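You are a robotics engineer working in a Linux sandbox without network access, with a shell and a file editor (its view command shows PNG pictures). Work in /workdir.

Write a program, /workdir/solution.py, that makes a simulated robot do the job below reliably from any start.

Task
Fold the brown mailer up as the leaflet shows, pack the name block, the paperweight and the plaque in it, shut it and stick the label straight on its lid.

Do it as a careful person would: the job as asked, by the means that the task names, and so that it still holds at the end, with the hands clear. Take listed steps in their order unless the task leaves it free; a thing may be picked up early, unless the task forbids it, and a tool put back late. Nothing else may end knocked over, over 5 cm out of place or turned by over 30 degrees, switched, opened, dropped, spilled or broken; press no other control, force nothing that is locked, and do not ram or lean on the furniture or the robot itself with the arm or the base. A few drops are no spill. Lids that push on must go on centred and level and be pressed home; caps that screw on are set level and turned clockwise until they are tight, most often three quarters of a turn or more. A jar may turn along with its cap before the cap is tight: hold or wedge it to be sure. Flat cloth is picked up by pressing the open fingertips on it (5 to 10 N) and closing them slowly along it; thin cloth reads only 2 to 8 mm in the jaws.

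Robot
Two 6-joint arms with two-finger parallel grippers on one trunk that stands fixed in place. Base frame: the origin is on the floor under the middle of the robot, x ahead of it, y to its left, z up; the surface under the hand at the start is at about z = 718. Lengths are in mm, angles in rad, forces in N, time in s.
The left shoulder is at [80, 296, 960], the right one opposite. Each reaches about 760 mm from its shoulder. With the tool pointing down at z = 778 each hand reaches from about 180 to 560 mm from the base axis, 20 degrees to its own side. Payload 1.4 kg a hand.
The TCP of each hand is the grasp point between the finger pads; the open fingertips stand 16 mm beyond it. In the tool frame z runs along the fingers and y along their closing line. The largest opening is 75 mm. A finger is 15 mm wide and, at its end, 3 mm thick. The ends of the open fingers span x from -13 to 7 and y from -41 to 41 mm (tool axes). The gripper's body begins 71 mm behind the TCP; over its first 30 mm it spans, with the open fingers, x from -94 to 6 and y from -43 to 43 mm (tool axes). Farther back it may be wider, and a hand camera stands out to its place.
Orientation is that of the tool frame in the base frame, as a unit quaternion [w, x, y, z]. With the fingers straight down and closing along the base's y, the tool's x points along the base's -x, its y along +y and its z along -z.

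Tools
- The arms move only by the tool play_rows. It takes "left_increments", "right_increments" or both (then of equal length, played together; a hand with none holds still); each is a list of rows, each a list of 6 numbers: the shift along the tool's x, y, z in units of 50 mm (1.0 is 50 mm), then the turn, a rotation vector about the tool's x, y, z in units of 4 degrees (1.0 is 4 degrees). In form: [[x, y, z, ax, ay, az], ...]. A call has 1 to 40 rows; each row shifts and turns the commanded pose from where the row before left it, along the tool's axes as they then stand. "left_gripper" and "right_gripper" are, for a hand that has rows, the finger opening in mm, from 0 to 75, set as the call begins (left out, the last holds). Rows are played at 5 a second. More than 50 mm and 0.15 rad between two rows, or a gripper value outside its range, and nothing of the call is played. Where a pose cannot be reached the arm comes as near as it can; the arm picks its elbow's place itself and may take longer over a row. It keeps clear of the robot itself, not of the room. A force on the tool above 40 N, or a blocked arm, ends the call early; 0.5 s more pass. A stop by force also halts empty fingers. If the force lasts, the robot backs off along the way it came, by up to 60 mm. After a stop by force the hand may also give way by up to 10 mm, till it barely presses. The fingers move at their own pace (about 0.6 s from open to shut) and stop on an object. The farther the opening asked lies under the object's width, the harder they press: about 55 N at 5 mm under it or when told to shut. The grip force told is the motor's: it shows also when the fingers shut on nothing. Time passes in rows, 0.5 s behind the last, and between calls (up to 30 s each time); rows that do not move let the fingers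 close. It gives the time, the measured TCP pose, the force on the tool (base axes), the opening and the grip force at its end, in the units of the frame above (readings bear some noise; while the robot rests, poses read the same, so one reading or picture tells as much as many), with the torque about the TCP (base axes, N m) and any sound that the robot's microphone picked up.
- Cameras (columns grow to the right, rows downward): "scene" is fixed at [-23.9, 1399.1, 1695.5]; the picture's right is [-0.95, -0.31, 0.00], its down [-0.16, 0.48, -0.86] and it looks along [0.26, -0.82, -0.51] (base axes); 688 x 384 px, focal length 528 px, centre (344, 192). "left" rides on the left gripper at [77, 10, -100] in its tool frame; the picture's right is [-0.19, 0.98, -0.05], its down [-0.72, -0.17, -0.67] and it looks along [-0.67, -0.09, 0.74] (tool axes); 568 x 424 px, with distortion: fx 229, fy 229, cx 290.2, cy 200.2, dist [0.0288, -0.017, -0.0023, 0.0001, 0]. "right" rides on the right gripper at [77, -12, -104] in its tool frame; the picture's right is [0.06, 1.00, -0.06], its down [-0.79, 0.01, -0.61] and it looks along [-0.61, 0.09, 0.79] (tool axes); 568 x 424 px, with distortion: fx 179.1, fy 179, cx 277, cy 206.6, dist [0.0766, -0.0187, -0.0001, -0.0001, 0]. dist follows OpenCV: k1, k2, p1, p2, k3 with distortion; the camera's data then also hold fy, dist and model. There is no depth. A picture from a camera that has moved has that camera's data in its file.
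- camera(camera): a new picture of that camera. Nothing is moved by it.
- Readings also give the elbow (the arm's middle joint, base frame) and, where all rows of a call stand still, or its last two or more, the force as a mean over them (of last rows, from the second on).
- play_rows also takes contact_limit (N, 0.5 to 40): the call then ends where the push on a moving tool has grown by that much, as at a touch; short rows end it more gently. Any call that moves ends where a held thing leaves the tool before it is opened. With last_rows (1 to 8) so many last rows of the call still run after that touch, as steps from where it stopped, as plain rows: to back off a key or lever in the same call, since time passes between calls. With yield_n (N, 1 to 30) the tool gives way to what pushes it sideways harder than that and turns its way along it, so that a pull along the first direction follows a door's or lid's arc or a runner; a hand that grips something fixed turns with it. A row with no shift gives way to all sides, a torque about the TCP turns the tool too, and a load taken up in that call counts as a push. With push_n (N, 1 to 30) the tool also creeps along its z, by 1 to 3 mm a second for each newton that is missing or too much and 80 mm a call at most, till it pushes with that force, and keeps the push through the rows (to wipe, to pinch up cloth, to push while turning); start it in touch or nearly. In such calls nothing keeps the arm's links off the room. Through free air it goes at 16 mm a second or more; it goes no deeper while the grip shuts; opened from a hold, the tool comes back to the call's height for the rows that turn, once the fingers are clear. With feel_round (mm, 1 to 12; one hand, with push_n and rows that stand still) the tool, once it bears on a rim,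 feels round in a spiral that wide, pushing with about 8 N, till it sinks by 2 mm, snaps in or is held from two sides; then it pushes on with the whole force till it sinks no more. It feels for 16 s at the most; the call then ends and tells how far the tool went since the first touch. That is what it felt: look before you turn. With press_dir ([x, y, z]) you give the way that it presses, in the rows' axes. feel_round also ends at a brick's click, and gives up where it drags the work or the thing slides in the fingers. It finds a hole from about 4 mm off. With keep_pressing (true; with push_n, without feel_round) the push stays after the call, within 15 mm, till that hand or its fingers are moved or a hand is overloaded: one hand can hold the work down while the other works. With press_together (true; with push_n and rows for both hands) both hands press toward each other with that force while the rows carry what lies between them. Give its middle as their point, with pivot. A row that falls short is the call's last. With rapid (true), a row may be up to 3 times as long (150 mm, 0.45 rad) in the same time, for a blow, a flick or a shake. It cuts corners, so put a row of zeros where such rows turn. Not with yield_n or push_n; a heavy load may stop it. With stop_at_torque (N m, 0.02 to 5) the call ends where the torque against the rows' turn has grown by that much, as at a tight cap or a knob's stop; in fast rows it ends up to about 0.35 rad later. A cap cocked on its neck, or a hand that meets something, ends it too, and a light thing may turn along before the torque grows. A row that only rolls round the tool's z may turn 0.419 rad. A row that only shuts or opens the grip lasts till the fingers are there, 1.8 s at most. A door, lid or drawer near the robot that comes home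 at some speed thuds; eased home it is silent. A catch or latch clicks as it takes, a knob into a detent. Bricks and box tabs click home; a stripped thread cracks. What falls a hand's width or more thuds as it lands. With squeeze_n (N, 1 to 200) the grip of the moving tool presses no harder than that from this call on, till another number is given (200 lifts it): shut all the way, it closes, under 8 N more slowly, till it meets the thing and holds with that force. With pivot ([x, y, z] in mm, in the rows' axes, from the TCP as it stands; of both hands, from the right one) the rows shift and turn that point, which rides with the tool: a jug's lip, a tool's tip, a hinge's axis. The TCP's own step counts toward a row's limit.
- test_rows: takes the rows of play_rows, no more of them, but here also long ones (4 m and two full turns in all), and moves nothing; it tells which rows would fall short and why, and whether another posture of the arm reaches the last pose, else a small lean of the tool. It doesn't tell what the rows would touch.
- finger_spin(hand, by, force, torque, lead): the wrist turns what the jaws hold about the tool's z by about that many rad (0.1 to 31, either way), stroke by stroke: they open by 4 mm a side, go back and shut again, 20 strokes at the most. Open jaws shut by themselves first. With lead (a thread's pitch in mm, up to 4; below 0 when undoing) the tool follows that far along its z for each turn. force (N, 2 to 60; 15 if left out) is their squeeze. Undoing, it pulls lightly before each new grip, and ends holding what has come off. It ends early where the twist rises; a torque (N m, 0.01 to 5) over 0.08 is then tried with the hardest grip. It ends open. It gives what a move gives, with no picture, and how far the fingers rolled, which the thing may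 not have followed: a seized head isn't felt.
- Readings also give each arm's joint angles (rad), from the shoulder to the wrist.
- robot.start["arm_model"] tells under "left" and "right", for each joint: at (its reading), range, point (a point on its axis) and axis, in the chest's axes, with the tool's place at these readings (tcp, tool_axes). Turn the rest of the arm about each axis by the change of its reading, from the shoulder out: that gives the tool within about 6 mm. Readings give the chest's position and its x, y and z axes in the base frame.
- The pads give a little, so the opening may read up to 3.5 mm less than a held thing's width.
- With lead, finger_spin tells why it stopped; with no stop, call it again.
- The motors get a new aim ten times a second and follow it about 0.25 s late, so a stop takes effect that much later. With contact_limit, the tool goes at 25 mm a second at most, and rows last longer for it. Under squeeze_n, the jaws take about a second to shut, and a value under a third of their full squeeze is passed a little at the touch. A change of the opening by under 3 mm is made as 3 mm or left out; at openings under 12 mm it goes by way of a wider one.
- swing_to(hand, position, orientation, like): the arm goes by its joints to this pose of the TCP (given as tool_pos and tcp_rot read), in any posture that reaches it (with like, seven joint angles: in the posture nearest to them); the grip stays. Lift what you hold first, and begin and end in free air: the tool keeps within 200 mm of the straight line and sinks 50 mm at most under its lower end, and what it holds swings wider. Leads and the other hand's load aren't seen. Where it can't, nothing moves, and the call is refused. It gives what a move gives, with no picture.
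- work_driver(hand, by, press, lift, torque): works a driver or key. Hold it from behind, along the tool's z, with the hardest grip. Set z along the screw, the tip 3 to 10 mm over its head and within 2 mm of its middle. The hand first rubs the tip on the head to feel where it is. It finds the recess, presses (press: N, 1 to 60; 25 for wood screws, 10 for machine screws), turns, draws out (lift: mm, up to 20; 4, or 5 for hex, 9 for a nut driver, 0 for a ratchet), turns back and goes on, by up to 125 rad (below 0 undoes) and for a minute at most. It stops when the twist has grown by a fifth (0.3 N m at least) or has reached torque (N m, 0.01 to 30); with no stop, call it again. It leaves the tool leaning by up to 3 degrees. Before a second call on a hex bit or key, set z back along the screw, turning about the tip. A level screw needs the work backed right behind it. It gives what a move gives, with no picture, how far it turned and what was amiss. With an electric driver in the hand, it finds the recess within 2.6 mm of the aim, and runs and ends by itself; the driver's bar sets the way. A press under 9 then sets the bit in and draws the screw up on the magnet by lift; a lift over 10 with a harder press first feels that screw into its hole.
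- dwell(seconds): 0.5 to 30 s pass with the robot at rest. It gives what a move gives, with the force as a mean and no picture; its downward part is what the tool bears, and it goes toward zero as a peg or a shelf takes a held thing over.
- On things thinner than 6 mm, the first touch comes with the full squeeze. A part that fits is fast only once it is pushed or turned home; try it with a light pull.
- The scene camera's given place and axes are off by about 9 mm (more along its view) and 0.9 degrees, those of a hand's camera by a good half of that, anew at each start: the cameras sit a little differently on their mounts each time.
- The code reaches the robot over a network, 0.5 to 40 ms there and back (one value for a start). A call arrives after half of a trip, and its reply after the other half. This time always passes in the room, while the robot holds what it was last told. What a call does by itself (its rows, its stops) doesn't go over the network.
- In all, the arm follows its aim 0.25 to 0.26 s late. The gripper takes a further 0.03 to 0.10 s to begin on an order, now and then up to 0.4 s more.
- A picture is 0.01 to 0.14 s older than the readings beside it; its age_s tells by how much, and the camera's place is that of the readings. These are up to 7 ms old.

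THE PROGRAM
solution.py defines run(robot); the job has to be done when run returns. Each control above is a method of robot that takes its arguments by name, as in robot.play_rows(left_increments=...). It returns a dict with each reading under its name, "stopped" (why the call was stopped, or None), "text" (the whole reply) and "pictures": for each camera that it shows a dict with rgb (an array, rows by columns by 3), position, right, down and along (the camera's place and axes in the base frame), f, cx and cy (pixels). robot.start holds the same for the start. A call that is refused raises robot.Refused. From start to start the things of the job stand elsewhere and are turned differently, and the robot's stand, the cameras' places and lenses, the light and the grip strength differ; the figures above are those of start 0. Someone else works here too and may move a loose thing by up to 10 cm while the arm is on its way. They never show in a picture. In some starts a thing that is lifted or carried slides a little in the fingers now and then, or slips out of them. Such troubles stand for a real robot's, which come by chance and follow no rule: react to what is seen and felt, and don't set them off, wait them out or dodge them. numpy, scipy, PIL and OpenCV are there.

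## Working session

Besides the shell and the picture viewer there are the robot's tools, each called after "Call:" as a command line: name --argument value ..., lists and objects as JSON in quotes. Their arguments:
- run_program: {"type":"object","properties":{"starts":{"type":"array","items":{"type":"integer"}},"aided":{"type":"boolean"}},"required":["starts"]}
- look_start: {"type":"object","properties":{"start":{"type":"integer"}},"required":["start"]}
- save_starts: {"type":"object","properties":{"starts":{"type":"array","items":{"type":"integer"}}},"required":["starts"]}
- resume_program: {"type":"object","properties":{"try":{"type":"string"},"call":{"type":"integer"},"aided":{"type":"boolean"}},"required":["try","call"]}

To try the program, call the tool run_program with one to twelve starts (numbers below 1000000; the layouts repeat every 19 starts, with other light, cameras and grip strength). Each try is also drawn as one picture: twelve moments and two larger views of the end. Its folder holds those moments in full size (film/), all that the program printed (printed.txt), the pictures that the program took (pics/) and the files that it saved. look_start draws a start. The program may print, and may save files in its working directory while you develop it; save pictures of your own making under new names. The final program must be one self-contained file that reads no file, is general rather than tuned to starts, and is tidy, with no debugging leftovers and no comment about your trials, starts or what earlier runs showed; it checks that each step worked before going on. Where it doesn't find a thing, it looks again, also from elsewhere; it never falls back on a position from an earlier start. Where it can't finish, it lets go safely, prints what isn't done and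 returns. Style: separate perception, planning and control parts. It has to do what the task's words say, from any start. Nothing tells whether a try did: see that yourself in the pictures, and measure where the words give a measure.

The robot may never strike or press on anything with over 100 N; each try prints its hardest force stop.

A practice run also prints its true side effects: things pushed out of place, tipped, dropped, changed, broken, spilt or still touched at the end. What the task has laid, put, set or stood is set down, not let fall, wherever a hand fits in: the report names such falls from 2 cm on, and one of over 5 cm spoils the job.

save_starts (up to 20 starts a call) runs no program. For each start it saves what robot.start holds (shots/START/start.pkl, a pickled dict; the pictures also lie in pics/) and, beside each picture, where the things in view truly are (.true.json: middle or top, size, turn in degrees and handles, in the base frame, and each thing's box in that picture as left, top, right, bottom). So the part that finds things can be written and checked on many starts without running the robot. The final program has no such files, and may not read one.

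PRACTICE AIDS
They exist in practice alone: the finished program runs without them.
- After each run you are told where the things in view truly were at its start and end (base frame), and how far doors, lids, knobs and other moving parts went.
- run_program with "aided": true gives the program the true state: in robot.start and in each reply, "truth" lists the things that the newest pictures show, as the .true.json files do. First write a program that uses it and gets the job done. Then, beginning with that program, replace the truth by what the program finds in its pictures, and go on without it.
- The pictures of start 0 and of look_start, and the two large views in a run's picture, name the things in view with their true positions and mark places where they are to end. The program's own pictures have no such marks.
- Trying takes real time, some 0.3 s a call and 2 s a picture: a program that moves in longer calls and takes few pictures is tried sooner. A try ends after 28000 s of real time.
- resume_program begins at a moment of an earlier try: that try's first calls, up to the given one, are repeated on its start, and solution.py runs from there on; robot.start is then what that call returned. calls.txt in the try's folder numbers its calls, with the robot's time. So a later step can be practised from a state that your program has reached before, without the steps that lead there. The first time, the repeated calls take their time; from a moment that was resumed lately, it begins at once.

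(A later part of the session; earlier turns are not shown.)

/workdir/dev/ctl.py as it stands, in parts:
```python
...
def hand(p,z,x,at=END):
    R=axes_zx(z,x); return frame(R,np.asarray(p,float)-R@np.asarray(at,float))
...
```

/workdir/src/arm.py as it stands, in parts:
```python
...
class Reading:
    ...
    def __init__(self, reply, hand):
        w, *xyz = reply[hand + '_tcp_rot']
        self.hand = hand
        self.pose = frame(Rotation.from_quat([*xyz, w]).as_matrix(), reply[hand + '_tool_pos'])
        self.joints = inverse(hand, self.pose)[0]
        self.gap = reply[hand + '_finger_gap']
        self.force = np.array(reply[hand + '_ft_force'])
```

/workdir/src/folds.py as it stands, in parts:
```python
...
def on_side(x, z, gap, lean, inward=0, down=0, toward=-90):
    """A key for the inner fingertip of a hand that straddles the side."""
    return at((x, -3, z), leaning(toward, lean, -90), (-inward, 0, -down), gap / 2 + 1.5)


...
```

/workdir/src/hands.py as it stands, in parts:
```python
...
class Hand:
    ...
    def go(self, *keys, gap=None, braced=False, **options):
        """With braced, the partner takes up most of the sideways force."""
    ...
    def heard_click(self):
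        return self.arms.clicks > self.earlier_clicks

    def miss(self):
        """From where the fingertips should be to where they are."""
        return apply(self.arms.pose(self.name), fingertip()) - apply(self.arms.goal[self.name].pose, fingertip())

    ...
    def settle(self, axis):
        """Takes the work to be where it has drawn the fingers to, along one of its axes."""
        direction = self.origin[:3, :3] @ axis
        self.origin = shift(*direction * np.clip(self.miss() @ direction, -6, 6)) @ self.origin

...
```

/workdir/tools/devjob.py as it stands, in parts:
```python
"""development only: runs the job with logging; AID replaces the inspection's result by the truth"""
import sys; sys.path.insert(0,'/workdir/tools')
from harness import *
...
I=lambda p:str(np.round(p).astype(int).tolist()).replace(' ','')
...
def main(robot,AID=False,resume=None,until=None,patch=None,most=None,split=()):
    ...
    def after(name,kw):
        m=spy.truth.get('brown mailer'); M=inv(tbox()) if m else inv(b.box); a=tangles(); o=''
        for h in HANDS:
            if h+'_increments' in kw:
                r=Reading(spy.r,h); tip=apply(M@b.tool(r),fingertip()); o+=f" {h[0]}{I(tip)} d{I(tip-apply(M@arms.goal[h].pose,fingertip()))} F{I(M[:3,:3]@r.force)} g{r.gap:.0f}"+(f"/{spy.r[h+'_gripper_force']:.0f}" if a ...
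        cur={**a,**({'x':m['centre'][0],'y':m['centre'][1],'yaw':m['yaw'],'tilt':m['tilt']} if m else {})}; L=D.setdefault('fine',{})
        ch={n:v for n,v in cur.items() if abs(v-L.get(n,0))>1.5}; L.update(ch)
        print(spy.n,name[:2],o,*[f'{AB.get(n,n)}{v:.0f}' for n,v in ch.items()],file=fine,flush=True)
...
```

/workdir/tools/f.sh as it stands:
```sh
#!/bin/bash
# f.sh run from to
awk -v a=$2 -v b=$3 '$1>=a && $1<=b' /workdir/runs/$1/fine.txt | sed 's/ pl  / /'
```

```bash
cd /workdir && python tools/l.py 108_start58 10 | cut -c1-1500; tools/f.sh 108_start58 439 550 | cut -c1-150 | grep -v ' ca\b' 
```

```text
== 108_start58
S10@439 F439 r+1[0,28]r0 > 473 r row6 42 N !! 491 the tabs do not click home @ fold_side:246 set_tabs:267  =[431,43,-90] f81 b82 ro51 rt40 ri69 lo25 lt11 err[1,0,0,1] lt-11 F503 r+1[0,28]r2 =[434,44,-89] f86 lfe89 err[1,0,-1,1] lt-10 F559 r+1[0,20]r0 > 590 stopped (right hand): the force on the tool passed its limit at 41 N (the readings a !! 606 the tabs do not click home @ fold_side:246 set_tabs:267  =[444,51,-83] f82 ri71 err[1,1,0,1] lt-10 F618 r+1[0,28]r3 > 647 r row6 43 N =[447,54,-82] f84 err[1,0,-1,1] rt+17 ri-17 lt-9 !! 677 could not roll the right side in: the tabs do not click home @ complete:45
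440 r[396,-158,292] d[1,-2,0] F[1,3,2] g75
441 l[-313,-150,292] d[0,-3,-1] F[0,1,2] g24
442 l[-85,3,80] d[-1,0,-1] F[-2,-3,1] g24
444 l[-85,27,24] d[-1,3,0] F[-1,-2,2] g24
445 l[-85,27,24] d[0,3,-1] F[-1,-2,0] g2/22 lbe90
446 l[-84,19,10] d[0,1,0] F[-1,-1,12] g2/21 b92 yaw-89
447 l[-84,21,13] d[0,4,3] F[0,0,0] g2/22 b90
448 l[-83,18,12] d[1,1,1] F[0,0,-1] g24 b82 lbe87 lo29
449 l[-85,4,17] d[0,-1,-1] F[1,-1,-3] g24
450 l[-84,4,17] d[1,-1,-1] F[0,0,-1] g3/21 lbe90
451 l[-86,0,3] d[-1,-6,-5] F[0,0,13] g3/22 f89 b91
452 dw 
453 l[-85,3,5] d[1,1,0] F[0,-2,0] g3/21 x432
454 l[-80,3,9] d[2,2,0] F[0,0,0] g24 f87 b82 lbe87 lo26 y44
455 l[-81,-1,69] d[0,-2,-1] F[2,3,-2] g24
456 l[-22,-4,33] d[-1,0,1] F[-1,-3,0] g50
458 l[-21,-6,2] d[1,-2,0] F[-3,-1,16] g50 f82 lt11
459 l[-22,-8,1] d[0,-4,-4] F[-1,0,19] g50
460 r[400,-163,292] d[2,-3,0] F[0,3,2] g0
461 r[223,-30,33] d[-1,2,0] F[2,-4,2] g0
463 r[96,-8,73] d[-4,0,1] F[0,5,-2] g0 rbe87 ro80 rt18
464 r[80,-7,51] d[-3,1,0] F[1,-1,5] g44 rfe104 rbe103 ro92 rt74 ri33
465 r[74,-6,39] d[-3,2,0] F[1,-2,3] g38 rfe92 rbe93 ro89 ri51
466 r[78,-5,23] d[-1,2,-1] F[0,-3,3] g34 rfe89 rbe89 ri74
467 r[86,-5,25] d[-2,2,-2] F[0,0,0] g9/24 rt69 ri109
468 r[84,-6,25] d[-2,0,-2] F[1,1,-1] g9/21
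469 r[90,-14,14] d[4,-7,-9] F[-1,1,26] g9/22 ri111
470 r[84,-13,14] d[-2,-6,-6] F[-1,0,-2] g15 rt64 ri109
471 r[84,-12,23] d[-2,-5,-4] F[0,0,-2] g15
472 r[87,-12,23] d[0,-5,-3] F[2,-2,0] g8/36 rt66 ri114
473 r[88,-14,20] d[1,-6,-3] F[2,-5,17] g8/35
474 sw 
475 sw 
476 r[93,-21,10] d[7,-14,-12] F[-1,0,36] g8/35
477 r[84,-15,14] d[-1,-7,-5] F[-2,2,-2] g15 rt62 ri111
478 r[84,-12,23] d[-1,-5,-3] F[-2,1,-3] g15
479 r[86,-12,25] d[1,-5,-2] F[-3,3,0] g8/32 ri117
480 r[90,-18,16] d[5,-11,-6] F[0,-3,27] g8/32
481 r[84,-11,17] d[-2,-4,-2] F[-3,3,-3] g15 ri111
482 r[84,-10,26] d[-2,-4,-1] F[-3,4,-4] g15 rt60
483 r[82,-7,22] d[-4,0,2] F[0,0,1] g30 rt58 ri98
484 r[86,-9,71] d[0,-2,0] F[-2,3,-3] g30 rbe86 ro51 rt40 ri69
485 r[83,-9,69] d[0,-3,0] F[2,-2,1] g0
486 r[80,-7,58] d[-3,0,1] F[1,-4,14] g0 rfe95 rbe93 ro54 rt42 ri76
487 r[82,-12,53] d[-1,-5,-5] F[-2,0,23] g0 rfe100 rbe97 ro56 rt40 ri78
488 r[78,-5,60] d[-5,1,2] F[-2,1,1] g0 rbe94
489 r[84,-22,119] d[1,-2,-1] F[1,-1,-2] g0 rfe89 rbe85 ro51 ri69
490 l[-20,-3,6] d[2,0,1] F[0,-2,2] g50
491 l[-40,-8,63] d[0,-1,-1] F[2,4,-2] g50
492 sw 
493 sw 
494 r[397,-160,292] d[-1,0,0] F[-1,2,1] g75
495 l[-25,-29,152] d[-1,0,0] F[0,-1,-1] g75
497 l[-50,13,152] d[0,0,0] F[0,-3,1] g75
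499 l[-313,-150,293] d[-2,-1,0] F[1,3,2] g75
500 r[27,-26,152] d[-1,3,-1] F[4,-5,-1] g75
502 r[56,10,152] d[1,-1,0] F[-1,2,0] g75
504 r[398,-161,292] d[1,-2,-1] F[-1,2,1] g75
505 l[-313,-151,293] d[-2,-1,0] F[1,1,0] g30
506 l[-84,1,69] d[0,1,1] F[0,0,2] g30
508 l[-85,6,17] d[-1,1,-1] F[-1,-3,2] g30
509 l[-85,8,17] d[-1,3,-1] F[1,2,1] g2/22 lfe89 lbe89
510 l[-86,3,5] d[-2,-3,-3] F[0,0,14] g3/23 f88 b90
511 dw  rbe87
512 l[-86,6,8] d[-2,3,0] F[-1,-3,2] g2/22 x435
513 l[-83,6,9] d[-1,3,1] F[0,-1,1] g24 b82 rbe85 lbe87 lo23
514 l[-84,3,70] d[-2,0,-1] F[1,0,-2] g24
515 l[-22,-3,32] d[0,1,0] F[-2,-4,1] g50
517 l[-21,-5,2] d[1,-2,0] F[-2,1,13] g50
518 l[-22,-7,1] d[0,-4,-3] F[-1,0,19] g50
519 r[144,-32,90] d[0,1,0] F[1,-3,1] g72
521 r[61,-32,76] d[-4,0,3] F[4,-5,0] g72 rbe90 ro90
522 r[69,-33,66] d[-5,0,4] F[4,-4,1] g44 rfe92
523 r[66,-17,43] d[-4,-8,-4] F[4,-2,2] g44 rfe90 rt44 ri74
524 r[77,-11,36] d[1,-2,-3] F[-1,1,2] g38 rbe88 ro85 rt49 ri86
525 r[80,-10,21] d[1,-2,-3] F[-1,0,1] g33 ro88 rt56 ri98
526 r[86,-9,25] d[-2,0,-1] F[-4,3,-3] g9/24 ro90 rt62 ri117
527 r[84,-10,25] d[-2,-2,-2] F[0,-2,-4] g9/24
528 r[90,-18,14] d[4,-9,-9] F[0,-1,27] g9/24
529 r[84,-13,14] d[-3,-6,-6] F[-1,-1,-3] g15 ri111
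530 r[84,-12,23] d[-2,-4,-4] F[0,-1,-2] g15
531 r[86,-12,24] d[0,-5,-3] F[1,0,-1] g9/25 ri116
532 r[92,-21,9] d[6,-14,-13] F[-1,-1,32] g9/26 rt67 ri113
533 r[84,-12,14] d[-1,-6,-6] F[1,-4,-1] g15 f86 rt63 ri110
534 r[84,-11,23] d[-1,-5,-4] F[-2,3,-2] g15 rt61
535 r[86,-11,23] d[1,-5,-3] F[1,-3,0] g8/31 rt64 ri116
536 r[91,-18,14] d[6,-12,-9] F[1,-4,28] g8/31
537 r[84,-12,14] d[-1,-6,-6] F[-2,1,-2] g15 ri110
538 r[84,-11,23] d[-1,-5,-4] F[-1,1,-3] g15 rt62
539 r[82,-6,20] d[-4,0,0] F[0,0,1] g30 ro88 rt58 ri99
540 r[86,-8,68] d[0,-2,-3] F[0,-1,-2] g30 rbe86 ro57 rt41 ri70
541 r[83,-8,68] d[-1,-2,-1] F[2,-2,1] g0 ro51
542 r[76,-6,57] d[-7,0,0] F[-1,-3,13] g0 rbe102 ro58 rt42 ri76
543 r[73,-10,50] d[-10,-4,-8] F[-4,1,22] g0 b86 rbe121 ro66
544 r[77,-5,60] d[-6,1,1] F[-4,3,0] g0 b84 rbe99 ro56
545 r[85,-23,117] d[2,-2,-2] F[0,0,-1] g0 b82 rbe85 ro51 rt40 ri70
546 l[-20,-4,5] d[3,-1,1] F[-1,0,1] g50
547 l[-41,-4,61] d[-1,-2,-2] F[1,-3,-1] g50
548 sw 
549 sw 
550 r[394,-171,293] d[-1,-2,0] F[0,0,-1] g75
```

```bash
cd /workdir && for a in "108_start61 488 506" "108_start61 530 547" "108_start62 457 479" "108_start60 415 440" "108_start59 510 538" "108_start59 570 595"; do echo "-- $a"; tools/f.sh $a | cut -c1-130 | grep -v ' sw\| dw'; done; sed -n 1,130p src/mailer.py
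```

```text
-- 108_start61 488 506
488 r[512,-39,284] d[1,-2,0] F[-1,1,1] g0
489 r[224,-31,34] d[-1,0,1] F[-1,0,1] g0
491 r[98,-7,74] d[-3,-1,2] F[5,-3,1] g0 rbe88 ro83 rt7
492 r[78,-4,52] d[-6,1,1] F[2,-1,5] g44 rfe103 rbe99 ro91 rt83 ri17
493 r[73,-3,40] d[-5,2,2] F[4,-2,3] g38 rfe94 rbe96 rt86 ri36
494 r[76,-2,22] d[-5,3,-1] F[2,-1,3] g33 rfe89 rbe91 ro89 rt89 ri56
495 r[85,-3,25] d[-4,3,-1] F[-7,5,-1] g9/21 rt70 ri110
496 r[85,-4,24] d[0,1,-2] F[3,-1,-1] g9/20
497 r[90,-6,12] d[5,-1,-10] F[0,-1,23] g9/22 b86 rt83 ri98
498 r[84,-5,15] d[-1,0,-4] F[0,1,-1] g15
499 r[84,-4,19] d[-2,1,-1] F[-3,2,-2] g30
500 r[88,-5,69] d[2,1,-1] F[-2,1,-2] g30
501 r[85,-6,68] d[2,-1,0] F[3,-1,1] g0
502 r[83,-5,56] d[-1,0,0] F[0,0,13] g0
503 r[85,-8,51] d[2,-3,-6] F[2,1,25] g0 rt94 ri86
504 r[83,-4,58] d[-1,1,1] F[3,-2,-1] g0
505 r[86,-16,120] d[3,-1,-1] F[-3,2,-2] g0
506 l[-18,1,5] d[3,1,1] F[-2,0,3] g50 f86
-- 108_start61 530 547
530 l[-72,-4,37] d[1,-2,-1] F[0,0,6] g38 lo88 lt99 li27
531 l[-76,-2,21] d[0,0,-2] F[1,0,3] g31 li51
532 l[-84,-3,25] d[0,-1,-1] F[0,-1,-7] g9/32 lo90 lt70 li110
533 l[-84,-2,25] d[0,-1,-1] F[0,-1,-5] g9/32
534 l[-85,-12,16] d[0,-11,-6] F[-1,0,27] g9/32 lt77 li103
535 l[-83,-1,18] d[1,0,-1] F[0,0,0] g15 li101
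536 l[-83,-1,26] d[1,0,0] F[-1,2,-3] g15
537 l[-84,-1,26] d[0,0,0] F[-1,3,1] g9/26 lt79
538 l[-84,-12,15] d[0,-11,-8] F[0,1,32] g9/27 b89 lt81 li100
539 l[-83,-2,17] d[0,-3,-2] F[0,0,-2] g15
540 l[-83,0,19] d[1,-1,-1] F[-1,0,-2] g30
541 l[-84,-2,70] d[-1,-3,-1] F[1,1,-2] g30
542 l[-81,0,68] d[0,-1,0] F[-1,0,1] g0
543 l[-79,-1,56] d[2,-2,0] F[0,-2,12] g0 lt86 li94
544 l[-78,-7,52] d[3,-8,-6] F[0,3,19] g0 lt94 li86
545 l[-79,1,59] d[2,0,1] F[0,-1,-1] g0
546 l[-80,-15,119] d[2,-2,0] F[-1,1,-2] g0
547 r[24,4,5] d[-2,1,2] F[1,-1,0] g50 f89 x373
-- 108_start62 457 479
457 r[425,-106,280] d[1,-3,-1] F[1,-1,0] g0
458 r[227,-27,32] d[1,1,0] F[0,1,1] g0
460 r[100,-6,72] d[-2,-2,1] F[-1,3,-1] g0 ro78 rt16
461 r[81,-4,51] d[-4,1,0] F[3,-2,5] g44 rfe97 rbe97 ro91 rt81 ri26
462 r[75,-2,39] d[-4,2,1] F[2,-2,2] g38 rfe89 rbe90 ro88 rt87 ri41
463 r[79,-1,23] d[-2,3,0] F[-2,1,4] g34 ri61
464 r[83,-1,27] d[-7,3,1] F[0,0,-3] g16/16 rt83 ri83
465 r[82,-3,27] d[-3,1,1] F[5,-1,3] g14/17 ro90 rt73 ri97
466 r[86,-11,7] d[3,-8,-15] F[-1,2,11] g9/32 ri106
467 r[82,-4,16] d[-1,-2,-3] F[0,0,-2] g15 rt78 ri101
468 r[84,-3,25] d[0,-1,-1] F[0,0,-3] g15
469 r[84,-4,26] d[1,-2,-1] F[-2,2,0] g9/39
470 r[92,-11,12] d[9,-9,-10] F[2,-2,38] g9/39 b84 rt80
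471 r[83,-2,18] d[1,-1,-1] F[-3,1,-1] g15 b87 ri98 x435 y52
472 r[81,-1,20] d[-2,0,0] F[-2,1,-2] g30
473 r[83,-3,69] d[1,-2,-1] F[1,0,-1] g30
474 r[80,-3,69] d[0,-2,1] F[3,-2,1] g0
475 r[78,-5,52] d[-2,-4,-4] F[-4,2,2] g0
476 r[78,-17,36] d[-2,-16,-19] F[-3,2,9] g0
477 r[78,-4,52] d[-2,-3,-2] F[-4,3,-1] g0
478 r[82,-16,115] d[1,-1,-2] F[0,-1,-1] g0
479 l[-17,4,6] d[4,2,2] F[0,-1,0] g50 f87 lo28
-- 108_start60 415 440
415 l[-22,-2,2] d[-1,0,-2] F[1,3,17] g49
416 r[477,-78,278] d[1,-2,-2] F[0,-1,0] g0
417 r[224,-30,32] d[-1,0,0] F[-1,1,2] g0
419 r[97,-7,74] d[-3,-2,2] F[3,-3,1] g0 ro80 rt12 ri10
420 r[76,-5,49] d[-7,1,-2] F[5,-2,3] g44 rfe99 rbe99 ro91 rt81 ri26
421 r[73,-3,39] d[-4,2,0] F[2,-1,4] g38 rfe95 rbe97 ri44
422 r[75,-2,24] d[-5,4,1] F[-1,0,3] g34 rfe90 rbe91 ro89 rt83 ri61
423 r[84,-3,27] d[-4,3,0] F[-4,2,0] g10/7 rt70 ri108
424 r[84,-4,26] d[0,2,0] F[3,0,0] g9/25
425 r[92,-9,14] d[7,-3,-8] F[3,-2,30] g9/26 rt78 ri102
426 r[83,-6,17] d[-2,-1,-3] F[0,-1,-1] g15
427 r[85,-7,25] d[1,-2,-2] F[2,-1,-1] g15
428 r[85,-8,27] d[0,-2,1] F[3,-2,0] g9/38
429 r[86,-7,25] d[2,-1,3] F[-1,2,7] g9/37 b87 rt80 ri100
432 r[87,-6,24] d[2,0,2] F[3,-4,14] g9/37
433 r[81,8,47] d[-6,21,28] F[1,-1,-3] g15 f88 ro90 x423 y103 yaw-96
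434 r[74,13,53] d[-13,26,33] F[-1,0,-2] g30
435 r[75,7,104] d[-12,20,34] F[-1,1,-2] g30
436 r[71,7,104] d[-14,20,36] F[3,-1,0] g0
437 r[73,4,83] d[-12,17,27] F[0,-1,1] g0
438 r[84,-12,59] d[-1,1,4] F[-1,1,4] g0
439 r[69,10,88] d[-16,22,34] F[-5,3,-1] g0
440 r[72,-13,151] d[-11,14,35] F[4,-2,0] g0
-- 108_start59 510 538
511 r[96,-5,74] d[-2,-4,2] F[2,-7,0] g0 ro77 rt21
512 r[79,-3,50] d[-2,-2,-1] F[0,2,4] g44 rfe90 rbe90 ro90 rt95 ri14
513 r[74,-2,40] d[-1,-1,2] F[0,-3,5] g38 ri28
514 r[75,0,24] d[-2,1,1] F[-1,-1,4] g33 rt96 ri48
515 r[80,1,25] d[-6,2,-1] F[-4,7,0] g19/16 ro89 rt93 ri69
516 r[77,-1,25] d[-4,0,-1] F[-2,8,0] g18/15 rt84 ri81
517 r[78,-10,12] d[-2,-9,-10] F[2,2,27] g17/16 rt82 ri84
518 r[77,-1,23] d[-3,0,4] F[0,2,7] g17/16
519 r[78,-1,26] d[-2,0,0] F[-3,10,-5] g15/6 rt76 ri94
520 r[80,-1,27] d[0,0,1] F[1,1,-5] g9/37 rt69 ri111
521 r[83,-11,11] d[2,-10,-11] F[2,-3,35] g9/36
522 r[82,-20,1] d[2,-19,-19] F[2,-7,8] g14 ri109
525 r[78,-1,17] d[-1,0,-2] F[1,-1,0] g14
526 r[79,-2,26] d[0,-1,0] F[-2,6,-1] g14
527 r[80,-3,27] d[1,-2,1] F[3,-7,1] g9/34 ri110
528 r[81,-10,14] d[2,-9,-8] F[1,-1,28] g9/35
529 r[78,-4,15] d[-1,-3,-4] F[1,-2,0] g15
530 r[78,-4,23] d[-1,-3,-3] F[1,0,0] g14
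531 r[79,0,20] d[-1,1,0] F[-1,1,1] g30 ri109
532 r[80,-5,70] d[0,-4,0] F[1,-3,-1] g30
533 r[76,-2,70] d[-1,-2,2] F[2,-6,0] g0
534 r[75,-6,44] d[-2,-5,-12] F[-1,-3,1] g0
535 r[71,-24,25] d[-6,-23,-30] F[-2,-2,5] g0
536 r[75,0,52] d[-3,1,-2] F[1,-4,0] g0
537 r[77,-12,114] d[0,-1,-3] F[0,2,-1] g0
538 l[-22,4,5] d[3,3,3] F[2,4,1] g50 rfe88 ro80 rt54 ri72
-- 108_start59 570 595
570 r[67,-26,66] d[-7,-2,4] F[4,-4,2] g44 rfe96 rbe100
571 r[64,-12,42] d[-5,-11,-4] F[6,-9,1] g44 rfe89 rbe89 ro88 rt54
572 r[75,-4,34] d[0,-3,-4] F[2,-7,2] g38 ro85 rt62 ri75
573 r[77,-2,21] d[0,-2,-3] F[-1,-1,2] g33 ro88 rt68 ri85
574 r[84,0,25] d[-2,0,-1] F[0,2,-1] g9/35 ro90 rt70 ri110
575 r[81,-1,25] d[-2,-1,-2] F[2,-5,0] g9/33
576 r[83,-10,11] d[-1,-10,-11] F[0,1,28] g9/34
577 r[80,-2,16] d[-3,-2,-3] F[0,0,-1] g15
578 r[81,-2,25] d[-2,-2,-1] F[0,-1,-1] g15
579 r[83,-2,25] d[0,-2,-1] F[0,2,0] g9/35
580 r[84,-13,8] d[1,-13,-14] F[2,-6,38] g9/36 rt73 ri107
581 r[84,-19,0] d[2,-18,-19] F[2,-6,11] g15 rt76 ri104
584 r[80,-2,17] d[-2,-1,-2] F[1,-1,0] g15
585 r[81,-3,27] d[-1,-2,0] F[-1,2,-1] g15
586 r[82,-5,26] d[-1,-3,0] F[2,-5,0] g9/11
587 r[81,-10,11] d[-2,-9,-11] F[1,1,17] g10/11 rt82 ri99
588 r[80,-2,16] d[-3,-1,-3] F[-2,5,-1] g15 b88
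589 r[81,-1,18] d[-2,0,-2] F[-2,5,-2] g30
590 r[82,-2,68] d[-1,-1,-2] F[0,0,-1] g30
591 r[78,-2,69] d[-2,-1,1] F[3,-6,0] g0
592 r[78,-2,56] d[-3,-1,-1] F[-1,2,14] g0 rt84 ri96
593 r[79,-8,48] d[-2,-7,-9] F[-1,2,27] g0 rt92 ri88
594 r[78,0,59] d[-3,1,1] F[0,3,0] g0
595 r[79,-15,119] d[-2,-3,-2] F[1,0,-2] g0
from arm import *

# ======================================================================================================
# Model of the mailer: origin in the middle of its floor, x to its right, y toward its lid
# ======================================================================================================

HALF_CARD = 1.5
Panel = namedtuple('Panel', 'parent hinge outward outline')


def cut_panels():
    def mirrored(outline):
        return [(-x, y) for x, y in outline[::-1]]

    middle = {
        'floor': (None, 0, [(88, -53.5), (88, 53.5)]),
        'front': ('floor', -53.5, [(4, -97), (8, -99.5), (10.5, -103.5), (11, -107.5), (85, -107.5),
                                   (85, -53.5)]),
        'back': ('floor', 53.5, [(85, 53.5), (85, 108.5), (77, 108.5)]),
        'lid': ('back', 108.5, [(77, 108.5), (77, 204), (77, 212), (72.5, 212)]),
        'tuck': ('lid', 212, [(72.5, 212), (71.7, 240), (69, 249.7), (62.2, 257), (52, 260.5)])}
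    ear = [(85, 56.5), (130, 56.5), (133.5, 59.5), (133.5, 90.6), (109, 104), (85, 106)]
    sides = {
        'front ear': ('front', 85, [(x, -y) for x, y in ear[::-1]]),
        'back ear': ('back', 85, ear),
        'wing': ('lid', 77, [(77, 110), (84, 112), (96, 119.3), (108, 130.7), (122.3, 154.5), (122.3, 189),
                             (77, 205)]),
        'outer': ('floor', 88, [(88, -54.5), (143, -54.5), (143, -50.5), (143, 50.5), (143, 54.5),
                                (88, 54.5)]),
        'top': ('outer', 143, [(143, -50.5), (150, -50.5), (150, 50.5), (143, 50.5)]),
        'inner': ('top', 150, [(150, -50.5), (202, -47.5), (202, -36), (204.5, -34), (204.5, -20), (202, -18),
                               (202, 18), (204.5, 20), (204.5, 34), (202, 36), (202, 47.5), (150, 50.5)])}
    panels = {name: Panel(parent, y * Y, np.sign(y) * Y, np.array(half + mirrored(half)))
              for name, (parent, y, half) in middle.items()}
    for (side, sign), (name, (parent, x, outline)) in product((('right ', 1), ('left ', -1)), sides.items()):
        panels[side + name] = Panel(side + parent if parent in sides else parent, sign * x * X, sign * X,
                                    np.array(outline if sign > 0 else mirrored(outline), float))
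    return panels


PANELS = cut_panels()
NAMES = list(PANELS)
HINGES = NAMES[1:]
SLOTS = [np.array([(78.5, 16), (78.5, 38), (83.5, 38), (83.5, 16)])[::i * j] * (i, j)
         for i, j in product((1, -1), repeat=2)]


def draw_blank():
    sheet = np.zeros((800, 880), np.uint8)
    for number, panel in enumerate(PANELS.values()):
        cv2.fillPoly(sheet, [np.round((panel.outline + [220, 120]) * 2).astype(np.int32)], number + 1)
    return sheet.astype(np.int8) - 1


BLANK = draw_blank()


def panel_at(x, y):
    """The number of the panel at points of the flat blank, or -1."""
    return BLANK[(2 * y + 240.5).clip(0, 799).astype(int), (2 * x + 440.5).clip(0, 879).astype(int)]


def hangs_on(name, hinge):
    return name is not None and (name == hinge or hangs_on(PANELS[name].parent, hinge))


def panel_frames(box, angles):
    """For each panel, the frame that takes its points from the flat blank to where the folds put them."""
    frames = {'floor': box}
    for name in HINGES:
        parent, hinge, (x, y, _), _ = PANELS[name]
        fold = np.eye(4)
        fold[:3, :3] = rot(np.array([y, -x, 0]) * angles.get(name, 0) * DEG)
        fold[:3, 3] = hinge - fold[:3, :3] @ hinge
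        frames[name] = frames[parent] @ fold
    return np.array(list(frames.values()))


def panel_frame(name, angles):
    return panel_frames(np.eye(4), angles)[NAMES.index(name)]


def folded(frames, numbers, points):
    return np.einsum('nij,nj->ni', frames[numbers, :3, :3], points) + frames[numbers, :3, 3]


def panel_solids(box, angles):
    return [solid(T, np.r_[panel.outline.min(0), -HALF_CARD], np.r_[panel.outline.max(0), HALF_CARD])
            for T, panel in zip(panel_frames(box, angles), PANELS.values())]


def sample_edges(step=5):
    """Points along the panels' borders: panel, place, outward normal, and the panel beyond (or -1)."""
    samples = []
    for number, panel in enumerate(PANELS.values()):
        for outline in [panel.outline] + ([] if panel.parent else SLOTS):
            corners = np.c_[outline, np.zeros(len(outline))]
            for a, b in zip(corners, np.roll(corners, -1, 0)):
                count = max(1, int(norm(b - a) / step - 1)) if norm(b - a) >= 7 else 0
                samples += [(number, (a + b) / 2 + unit(b - a) * step * (i - (count - 1) / 2),
                             np.cross(unit(b - a), Z)) for i in range(count)]
    numbers, points, normals = map(np.array, zip(*samples))
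    return numbers, points, normals, panel_at(*(points + normals).T[:2])


def sample_faces(step=12):
    points = grid(np.arange(-198, 200, step), np.arange(-102, 260, step), [0]).reshape(-1, 3)
    numbers = panel_at(*points.T[:2])
    return numbers[numbers >= 0], points[numbers >= 0]


EDGE_PANEL, EDGE_POINT, EDGE_NORMAL, EDGE_BEYOND = sample_edges()
FACE_PANEL, FACE_POINT = sample_faces()
MOVED_BY = np.array([[hangs_on(name, hinge) for hinge in HINGES] for name in NAMES])


def rolled_in(angles):
    """The hinges that are locked at right angles, since a side has been rolled in over its ears."""
    return {name for side in HANDS
            if angles[f'{side} outer'] > 78 and angles[f'{side} top'] + angles[f'{side} inner'] > 160
            for name in HINGES if name in ('front', 'back') or name.startswith(side) and 'wing' not in name}


def swap_sides(angles):
    """The folds of the mailer's mirror image."""
    def twin(name):
        side, _, part = name.partition(' ')
        return f'{OTHER[side]} {part}' if part else name

    return {twin(name): angle for name, angle in angles.items()}
```

```bash
cd /workdir && cat src/motion.py && cat tools/harness.py | head -60 && cat > solution.py <<'E'
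import sys; sys.path.insert(0,'/workdir/tools')
from devjob import *
import folds
def patch(job,spy,L):
    old=folds.set_tabs
    def tabs(hand,lean):
        if not isinstance(hand,Hand): return old(hand,lean)
        def key(x,z,gap,down=0): return on_side(x,z,gap,lean,0,down)
        def say(t):
            a=L['tangles'](); r=spy.r; h=hand.name
            print(t,spy.n,'o%.1f t%.1f i%.1f'%tuple(a[h+' '+n] for n in('outer','top','inner')),'f%.0f b%.0f'%(a['front'],a['back']),'g%.1f/%.0f'%(r[h+'_finger_gap'],r[h+'_gripper_force']),'F%.0f'%r[h+'_ft_force'][2],I(hand.miss()))
        hand.go(key(70, 22, 20), key(78.5, 26, 10), gap=0, step=3, hold=4, squeeze_n=200); say('pinch')
        hand.settle(X)
        for g,z in ((9,26),(8,26),(9,44),(8,44),(7.5,44)):
            hand.go(key(78, z, 13), gap=13, hold=2); say('open')
            hand.go(key(78.5, z, 10), gap=g, hold=4); say('g%s'%g)
            for down,dz in((8,0),(14,2),(14,8)):
                hand.go(key(78.5, z-dz, 10, down), step=2, hold=1); say('  d%s'%down)
            hand.go(key(78.5, z-8, 10))
            if hand.heard_click(): print('click'); break
        raise KeyboardInterrupt
    folds.set_tabs=tabs
def run(robot): main(robot,resume='108_start58/at439',patch=patch)
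E
```

```text
from route import *

# ======================================================================================================
# Control: moving the arms
# ======================================================================================================

Key = namedtuple('Key', 'pose force', defaults=[np.zeros(3)])
PARKED = {hand: forward(hand, np.array([.25 * SIDE[hand], -.25, 1.85, 1.3, 0, 0]))[0] for hand in HANDS}


def placed(key, origin, mirror):
    """A key that was given in a thing's frame (or in each of many), in the robot's."""
    T = origin * [mirror, 1, 1, 1]
    return Key(T @ key.pose * [1, mirror, 1, 1], T[..., :3, :3] @ key.force)


def between(a, b, share):
    return Key(blend(a.pose, b.pose, share), a.force + share * (b.force - a.force))


def subdivide(start, stops, step, turning):
    """Puts enough keys between the stops, each a dict by hand, for all hands to move in small steps."""
    rows = []
    for stop in stops:
        count = 1 + int(max(max(norm(key.pose[:3, 3] - start[hand].pose[:3, 3]) / step,
                                norm(rotvec(key.pose[:3, :3] @ start[hand].pose[:3, :3].T)) / turning
                                + norm(key.force - start[hand].force) / 8) for hand, key in stop.items()))
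        rows += [{hand: between(start[hand], key, (i + 1) / count) for hand, key in stop.items()}
                 for i in range(count)]
        start = stop
    return rows


class Arms:
    """Takes the tools to true poses, with forces at the fingertips."""

    def __init__(self, robot, belief, obstacles):
        self.robot, self.belief = robot, belief
        self.reading = {hand: Reading(robot.start, hand) for hand in HANDS}
        self.obstacles = obstacles
        self.command, self.goal, self.lag, self.loads = {}, {}, {}, {}
        self.clicks = 0
        self.rebase()

    def call(self, control, **arguments):
        try:
            reply = getattr(self.robot, control)(**arguments)
        except self.robot.Refused as refusal:
            raise Setback(f'the robot refused: {refusal}') from refusal
        self.clicks += reply['text'].count('click')
        if 'clock' in reply:
            self.reading = {hand: Reading(reply, hand) for hand in HANDS}
        return reply

    def pose(self, hand):
        return self.belief.tool(self.reading[hand])

    def balls(self, hand):
        return balls(hand, inverse(hand, self.pose(hand))[0], self.reading[hand].gap)

    def view(self, hand):
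        return View(self.call('camera', camera=hand)['pictures'][hand], self.reading[hand])

    def rebase(self):
        for hand, reading in self.reading.items():
            self.command[hand], self.goal[hand] = Key(reading.pose), Key(self.pose(hand))
            self.lag[hand] = reading.joints, np.zeros(6)

    def synchronise(self):
        """Rows are relative; one absolute move makes the commanded poses exactly known."""
        for hand, (T, _) in self.command.items():
            self.call('swing_to', hand=hand, position=T[:3, 3].tolist(),
                      orientation=np.roll(Rotation.from_matrix(T[:3, :3]).as_quat(), 1).tolist())

    def order(self, hand, key):
        """The pose to command for a key, allowing for the arm's errors, softness and friction."""
        q = self.belief.joints_for(hand, key.pose)
        before, lag = self.lag[hand]
        self.lag[hand] = q, np.clip(lag + 1.5 * (q - before), -JOINT_LAG, JOINT_LAG)
        q = loaded(hand, q, key.force) + self.lag[hand][1]
        return Key(forward(hand, np.clip(q, LIMITS[0] + .01, LIMITS[1] - .01))[0])

    def send(self, rows, options):
        increments = {hand + '_increments': [] for hand in rows[0]}
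        for row in rows:
            for hand, key in row.items():
                move = inv(self.command[hand].pose) @ key.pose
                increments[hand + '_increments'].append(
                    np.r_[move[:3, 3] / 50, rotvec(move[:3, :3]) / (4 * DEG)].tolist())
            self.command.update(row)
        return self.call('play_rows', **increments, **options)

    def play(self, stops, step=25, hold=0, **options):
        """Moves through stops, each a dict of keys by hand, and rests for some rows at the last.

        It goes on after a harmless stop: card that leaves the fingers, or a peak in a force that was meant."""
        hands = list(stops[0])
        peaks = 2 * any(stop[hand].force.any() for stop in [self.goal, *stops] for hand in hands)
        rows = [{hand: self.order(hand, key) for hand, key in row.items()}
                for row in subdivide(self.goal, stops + stops[-1:] * hold, step, .12)]
        self.goal.update(stops[-1])
        while rows := subdivide(self.command, rows, 49, .145):
            reply = self.send(rows[:40], options)
            if not reply['stopped'] and 'short by' not in reply['text']:
                rows = rows[40:]
                continue
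            stop = re.search(r'row (\d+).*(held thing|the force)', reply['text'])
            peaks -= bool(stop) and stop[2] == 'the force'
            if not stop or peaks < 0 or any(hand in self.loads for hand in hands):
                self.rebase()
                raise Setback(f'a move ended early ({reply["stopped"] or "out of reach"})')
            rows = rows[min(int(stop[1]), len(rows)) - 1:]
            self.command.update(rows[0])
            self.synchronise()

    def travel(self, hand, T, gap=None):
        """Goes to a pose on a way that keeps the arm and its load clear of everything."""
        other_arm, solids = self.balls(OTHER[hand]), self.obstacles()
        gap = None if hand in self.loads else gap
        grip = {} if gap is None else {hand + '_gripper': gap}
        if grip and gap < self.reading[hand].gap - 10:
            self.play([{hand: self.goal[hand]}], **grip)

        def room(q):
            arm = balls(hand, q, self.reading[hand].gap if gap is None else gap)
            least = np.minimum(clearance(*arm, solids), apart(arm, other_arm) - 10)
            if hand in self.loads:
                least = np.minimum(least, clearance(apply(forward(hand, q)[0], self.loads[hand]), 0, solids))
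            return least

        for berth in (20, 8):
            path = find_route(inverse(hand, self.goal[hand].pose)[0], inverse(hand, T)[0], room, berth)
            if path is not None:
                poses = forward(hand, resample(path, joint_distance(path[1:], path[:-1]), 24))[0]
                return self.play([{hand: Key(pose)} for pose in poses[1:]], 45, **grip)
        raise Setback(f'no free way for the {hand} hand')

    def is_parked(self, hand):
        return np.allclose(PARKED[hand], self.goal[hand].pose)

    def park(self, hand):
        if not self.is_parked(hand):
            self.travel(hand, PARKED[hand], 75)
"""development only: logs calls, saves observations"""
import sys,pickle,os,time,json; sys.path.insert(0,'/workdir/src')
import numpy as np,cv2
np.set_printoptions(precision=1,suppress=True,linewidth=200)
SHORT={'front wall':'front','back wall':'back','lid':'lid','tuck flap':'tuck'}
for a in ('left ','right '):
    for u,w in {'front ear':'front ear','back ear':'back ear','lid wing':'wing','outer wall':'outer','wall top':'top','inner wall':'inner'}.items(): SHORT[a+u]=a+w
def tight(o): return ' '.join(o.replace('. ',' ').replace('.]',']').split()).replace('[ ','[').replace(' ]',']').replace('-0 ','0 ')
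class Spy:
    def __init__(s,robot,n=0):
        s.robot=robot; s.start=s.r=robot.start; s.Refused=robot.Refused; s.n=n; s.truth={}; s.fresh={}; s.note(s.r); s.tag=''; s.belief=None; s.f=open('log.txt','w'); os.makedirs('obs',exist_ok=True)
    def log(s,*a): print(tight(' '.join(map(str,a))),file=s.f,flush=True)
    def note(s,r):
        if 'truth' in r: s.fresh={SHORT.get(t['name'][13:],t['name']):t for t in r['truth']}; s.truth.update(s.fresh)
    def __getattr__(s,name):
        def f(**kw):
            s.n+=1; r=getattr(s.robot,name)(**kw); s.note(r)
            if 'clock' in r: s.r={k:v for k,v in r.items() if k not in('pictures','truth','text')}
            for l in r['text'].split('\n'):
                if not l.startswith(('clock','left_','right_','chest','taken','left joints','right joints','stops so far')): s.log('>',s.n,l[:200])
            if name=='camera':
                h=kw['camera']; p=dict(r['pictures'][h]); p['rgb']=cv2.imencode('.jpg',np.asarray(p['rgb']),[cv2.IMWRITE_JPEG_QUALITY,98,cv2.IMWRITE_JPEG_SAMPLING_FACTOR,0x111111])[1]
                b=s.belief and (s.belief.state,s.belief.covariance)
                pickle.dump((h,p,s.r,b,s.truth,list(s.fresh),s.tag),open('obs/%04d.pkl'%s.n,'wb'))
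            elif getattr(s.__dict__.get('after'),'__call__',None): s.after(name,kw)
            return r
        return f
```

Call:
resume_program --try "108_start58" --call 439 --aided true

```text
start 58: the program ran to its end; ended at 1258 s after 67 calls; force stops 0; side effects: none; picture: runs/109_start58/film.png
truly, at the start (base frame, mm): brown mailer middle [268.0, 51.0, 714.0], turned -99.0 degrees; name block middle [263.0, 327.0, 722.0], turned -121.0 degrees; brown mailer inside top [272.0, 50.0, 716.0], turned -99.0 degrees; paperweight middle [461.0, 191.0, 721.0], turned -138.0 degrees; plaque middle [355.0, 290.0, 721.0], turned -44.0 degrees; label middle [353.0, -410.0, 788.0], turned -89.0 degrees; brown mailer right outer wall middle [250.0, -64.0, 714.0], turned to -0.0 degrees (shut 90.0, open 0.0); brown mailer right wall top middle [246.0, -94.0, 714.0], turned to 0.0 degrees (shut 90.0, open 0.0); brown mailer right back ear middle [330.0, -68.0, 714.0], turned to 0.0 degrees (shut 90.0, open 0.0); brown mailer right inner wall middle [241.0, -124.0, 714.0], turned to 0.0 degrees (shut 90.0, open 0.0); brown mailer right front ear middle [173.0, -44.0, 714.0], turned to -0.0 degrees (shut 90.0, open 0.0); brown mailer back wall middle [348.0, 39.0, 714.0], turned to -0.0 degrees (shut 90.0, open 0.0); brown mailer front wall middle [188.0, 63.0, 714.0], turned to 0.0 degrees (shut 90.0, open 0.0); brown mailer left inner wall middle [295.0, 226.0, 714.0], turned to 0.0 degrees (shut 90.0, open 0.0); brown mailer left wall top middle [290.0, 196.0, 714.0], turned to 0.0 degrees (shut 90.0, open 0.0); brown mailer right lid wing middle [413.0, -69.0, 714.0], turned to 0.0 degrees (shut 90.0, open 0.0)
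truly, at the end (base frame, mm): brown mailer middle [417.0, 41.0, 714.0], turned -89.0 degrees; name block middle [263.0, 327.0, 722.0], turned -121.0 degrees; brown mailer inside top [421.0, 41.0, 716.0], turned -89.0 degrees; paperweight middle [437.0, 427.0, 721.0], turned -142.0 degrees; plaque middle [355.0, 290.0, 721.0], turned -44.0 degrees; label middle [353.0, -410.0, 788.0], turned -89.0 degrees; label feeder middle [396.0, -409.0, 750.0], turned -89.0 degrees; brown mailer left inner wall middle [414.0, 210.0, 751.0], turned to 0.9 degrees (shut 90.0, open 0.0); brown mailer left wall top middle [415.0, 184.0, 735.0], turned to 10.9 degrees (shut 90.0, open 0.0); brown mailer left front ear middle [382.0, 126.0, 743.0], turned to 88.7 degrees (shut 90.0, open 0.0); brown mailer left lid wing middle [514.0, 140.0, 809.0], turned to 0.0 degrees (shut 90.0, open 0.0); brown mailer left outer wall middle [415.0, 156.0, 724.0], turned to 20.1 degrees (shut 90.0, open 0.0); brown mailer left back ear middle [454.0, 137.0, 744.0], turned to 62.9 degrees (shut 90.0, open 0.0); brown mailer right wall top middle [419.0, -81.0, 761.0], turned to 40.6 degrees (shut 90.0, open 0.0); brown mailer right inner wall middle [418.0, -55.0, 771.0], turned to 72.5 degrees (shut 90.0, open 0.0); brown mailer front wall middle [360.0, 40.0, 741.0], turned to 82.5 degrees (shut 90.0, open 0.0)
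truly, parts that move: brown mailer right outer wall turns from 90 (shut) to 0 (open) degrees: -0 at the start, -0 to 91.4 on the way, 90.4 at the end; brown mailer right wall top turns from 90 (shut) to 0 (open) degrees: 0 at the start, 0 to 81.1 on the way, 40.6 at the end; brown mailer right back ear turns from 90 (shut) to 0 (open) degrees: 0 at the start, -19.5 to 144.3 on the way, 89.9 at the end; brown mailer right inner wall turns from 90 (shut) to 0 (open) degrees: 0 at the start, -1.4 to 125.6 on the way, 72.5 at the end; brown mailer right front ear turns from 90 (shut) to 0 (open) degrees: -0 at the start, -25.7 to 150.4 on the way, 87.3 at the end; brown mailer back wall turns from 90 (shut) to 0 (open) degrees: -0 at the start, -0 to 143.2 on the way, 82.3 at the end; brown mailer front wall turns from 90 (shut) to 0 (open) degrees: 0 at the start, 0 to 145.4 on the way, 82.5 at the end; brown mailer left inner wall turns from 90 (shut) to 0 (open) degrees: 0 at the start, -0.7 to 7.8 on the way, 0.9 at the end
pinch 467 o90.0 t67.6 i112.4 f83 b82 g8.5/51 F-5 [3,2,-2]
open 468 o89.7 t68.5 i108.2 f83 b82 g11.1/2 F0 [1,3,0]
g9 469 o90.0 t68.6 i111.3 f83 b82 g9.2/6 F0 [1,2,0]
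  d8 470 o89.8 t71.7 i108.4 f83 b82 g9.4/6 F8 [0,1,-2]
  d14 471 o89.8 t72.9 i107.3 f83 b82 g9.4/6 F9 [-3,1,-6]
  d14 472 o89.8 t73.3 i106.9 f83 b82 g9.4/6 F10 [-3,0,-6]
open 474 o89.7 t72.2 i106.7 f83 b82 g13.3/0 F-2 [0,0,-2]
g8 475 o89.8 t72.2 i108.0 f83 b82 g8.8/30 F-1 [-1,1,-2]
  d8 476 o89.8 t72.1 i108.0 f83 b82 g8.8/30 F9 [-2,1,-4]
  d14 477 o89.8 t72.2 i107.9 f83 b82 g8.8/31 F21 [-3,0,-4]
  d14 478 o90.0 t73.1 i107.1 f83 b82 g8.8/30 F27 [-3,-2,-1]
open 480 o89.8 t71.1 i107.8 f83 b82 g12.7/0 F-2 [0,0,-2]
g9 481 o89.8 t69.6 i108.6 f83 b82 g9.5/4 F0 [-2,1,-1]
  d8 482 o89.8 t69.6 i108.6 f83 b82 g9.5/3 F5 [-3,0,-3]
  d14 486 o89.9 t69.4 i110.6 f83 b82 g8.5/51 F8 [-5,-1,-8]
  d14 487 o89.9 t69.5 i110.5 f83 b82 g8.5/51 F20 [-5,-1,-3]
open 489 o89.3 t65.7 i105.3 f83 b82 g12.0/2 F-3 [-2,2,-3]
g8 490 o90.0 t67.8 i112.2 f83 b82 g8.7/24 F1 [-3,1,-3]
  d8 491 o90.0 t67.6 i112.3 f83 b82 g8.7/24 F4 [-3,0,-4]
  d14 492 o90.0 t67.9 i112.0 f82 b82 g8.7/24 F17 [-5,0,-4]
  d14 493 o90.2 t72.1 i108.1 f82 b82 g8.8/25 F27 [-5,-1,-1]
open 495 o89.0 t65.9 i101.9 f82 b82 g13.1/1 F-3 [-1,2,-2]
g7.5 496 o90.0 t68.6 i111.3 f82 b82 g8.6/33 F0 [-2,1,-2]
  d8 497 o90.0 t68.5 i111.5 f82 b82 g8.6/32 F5 [-3,0,-4]
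  d14 498 o90.0 t68.5 i111.5 f82 b82 g8.6/32 F19 [-4,-1,-4]
  d14 499 o90.2 t68.9 i111.1 f82 b82 g8.6/33 F26 [-5,-1,-1]
```

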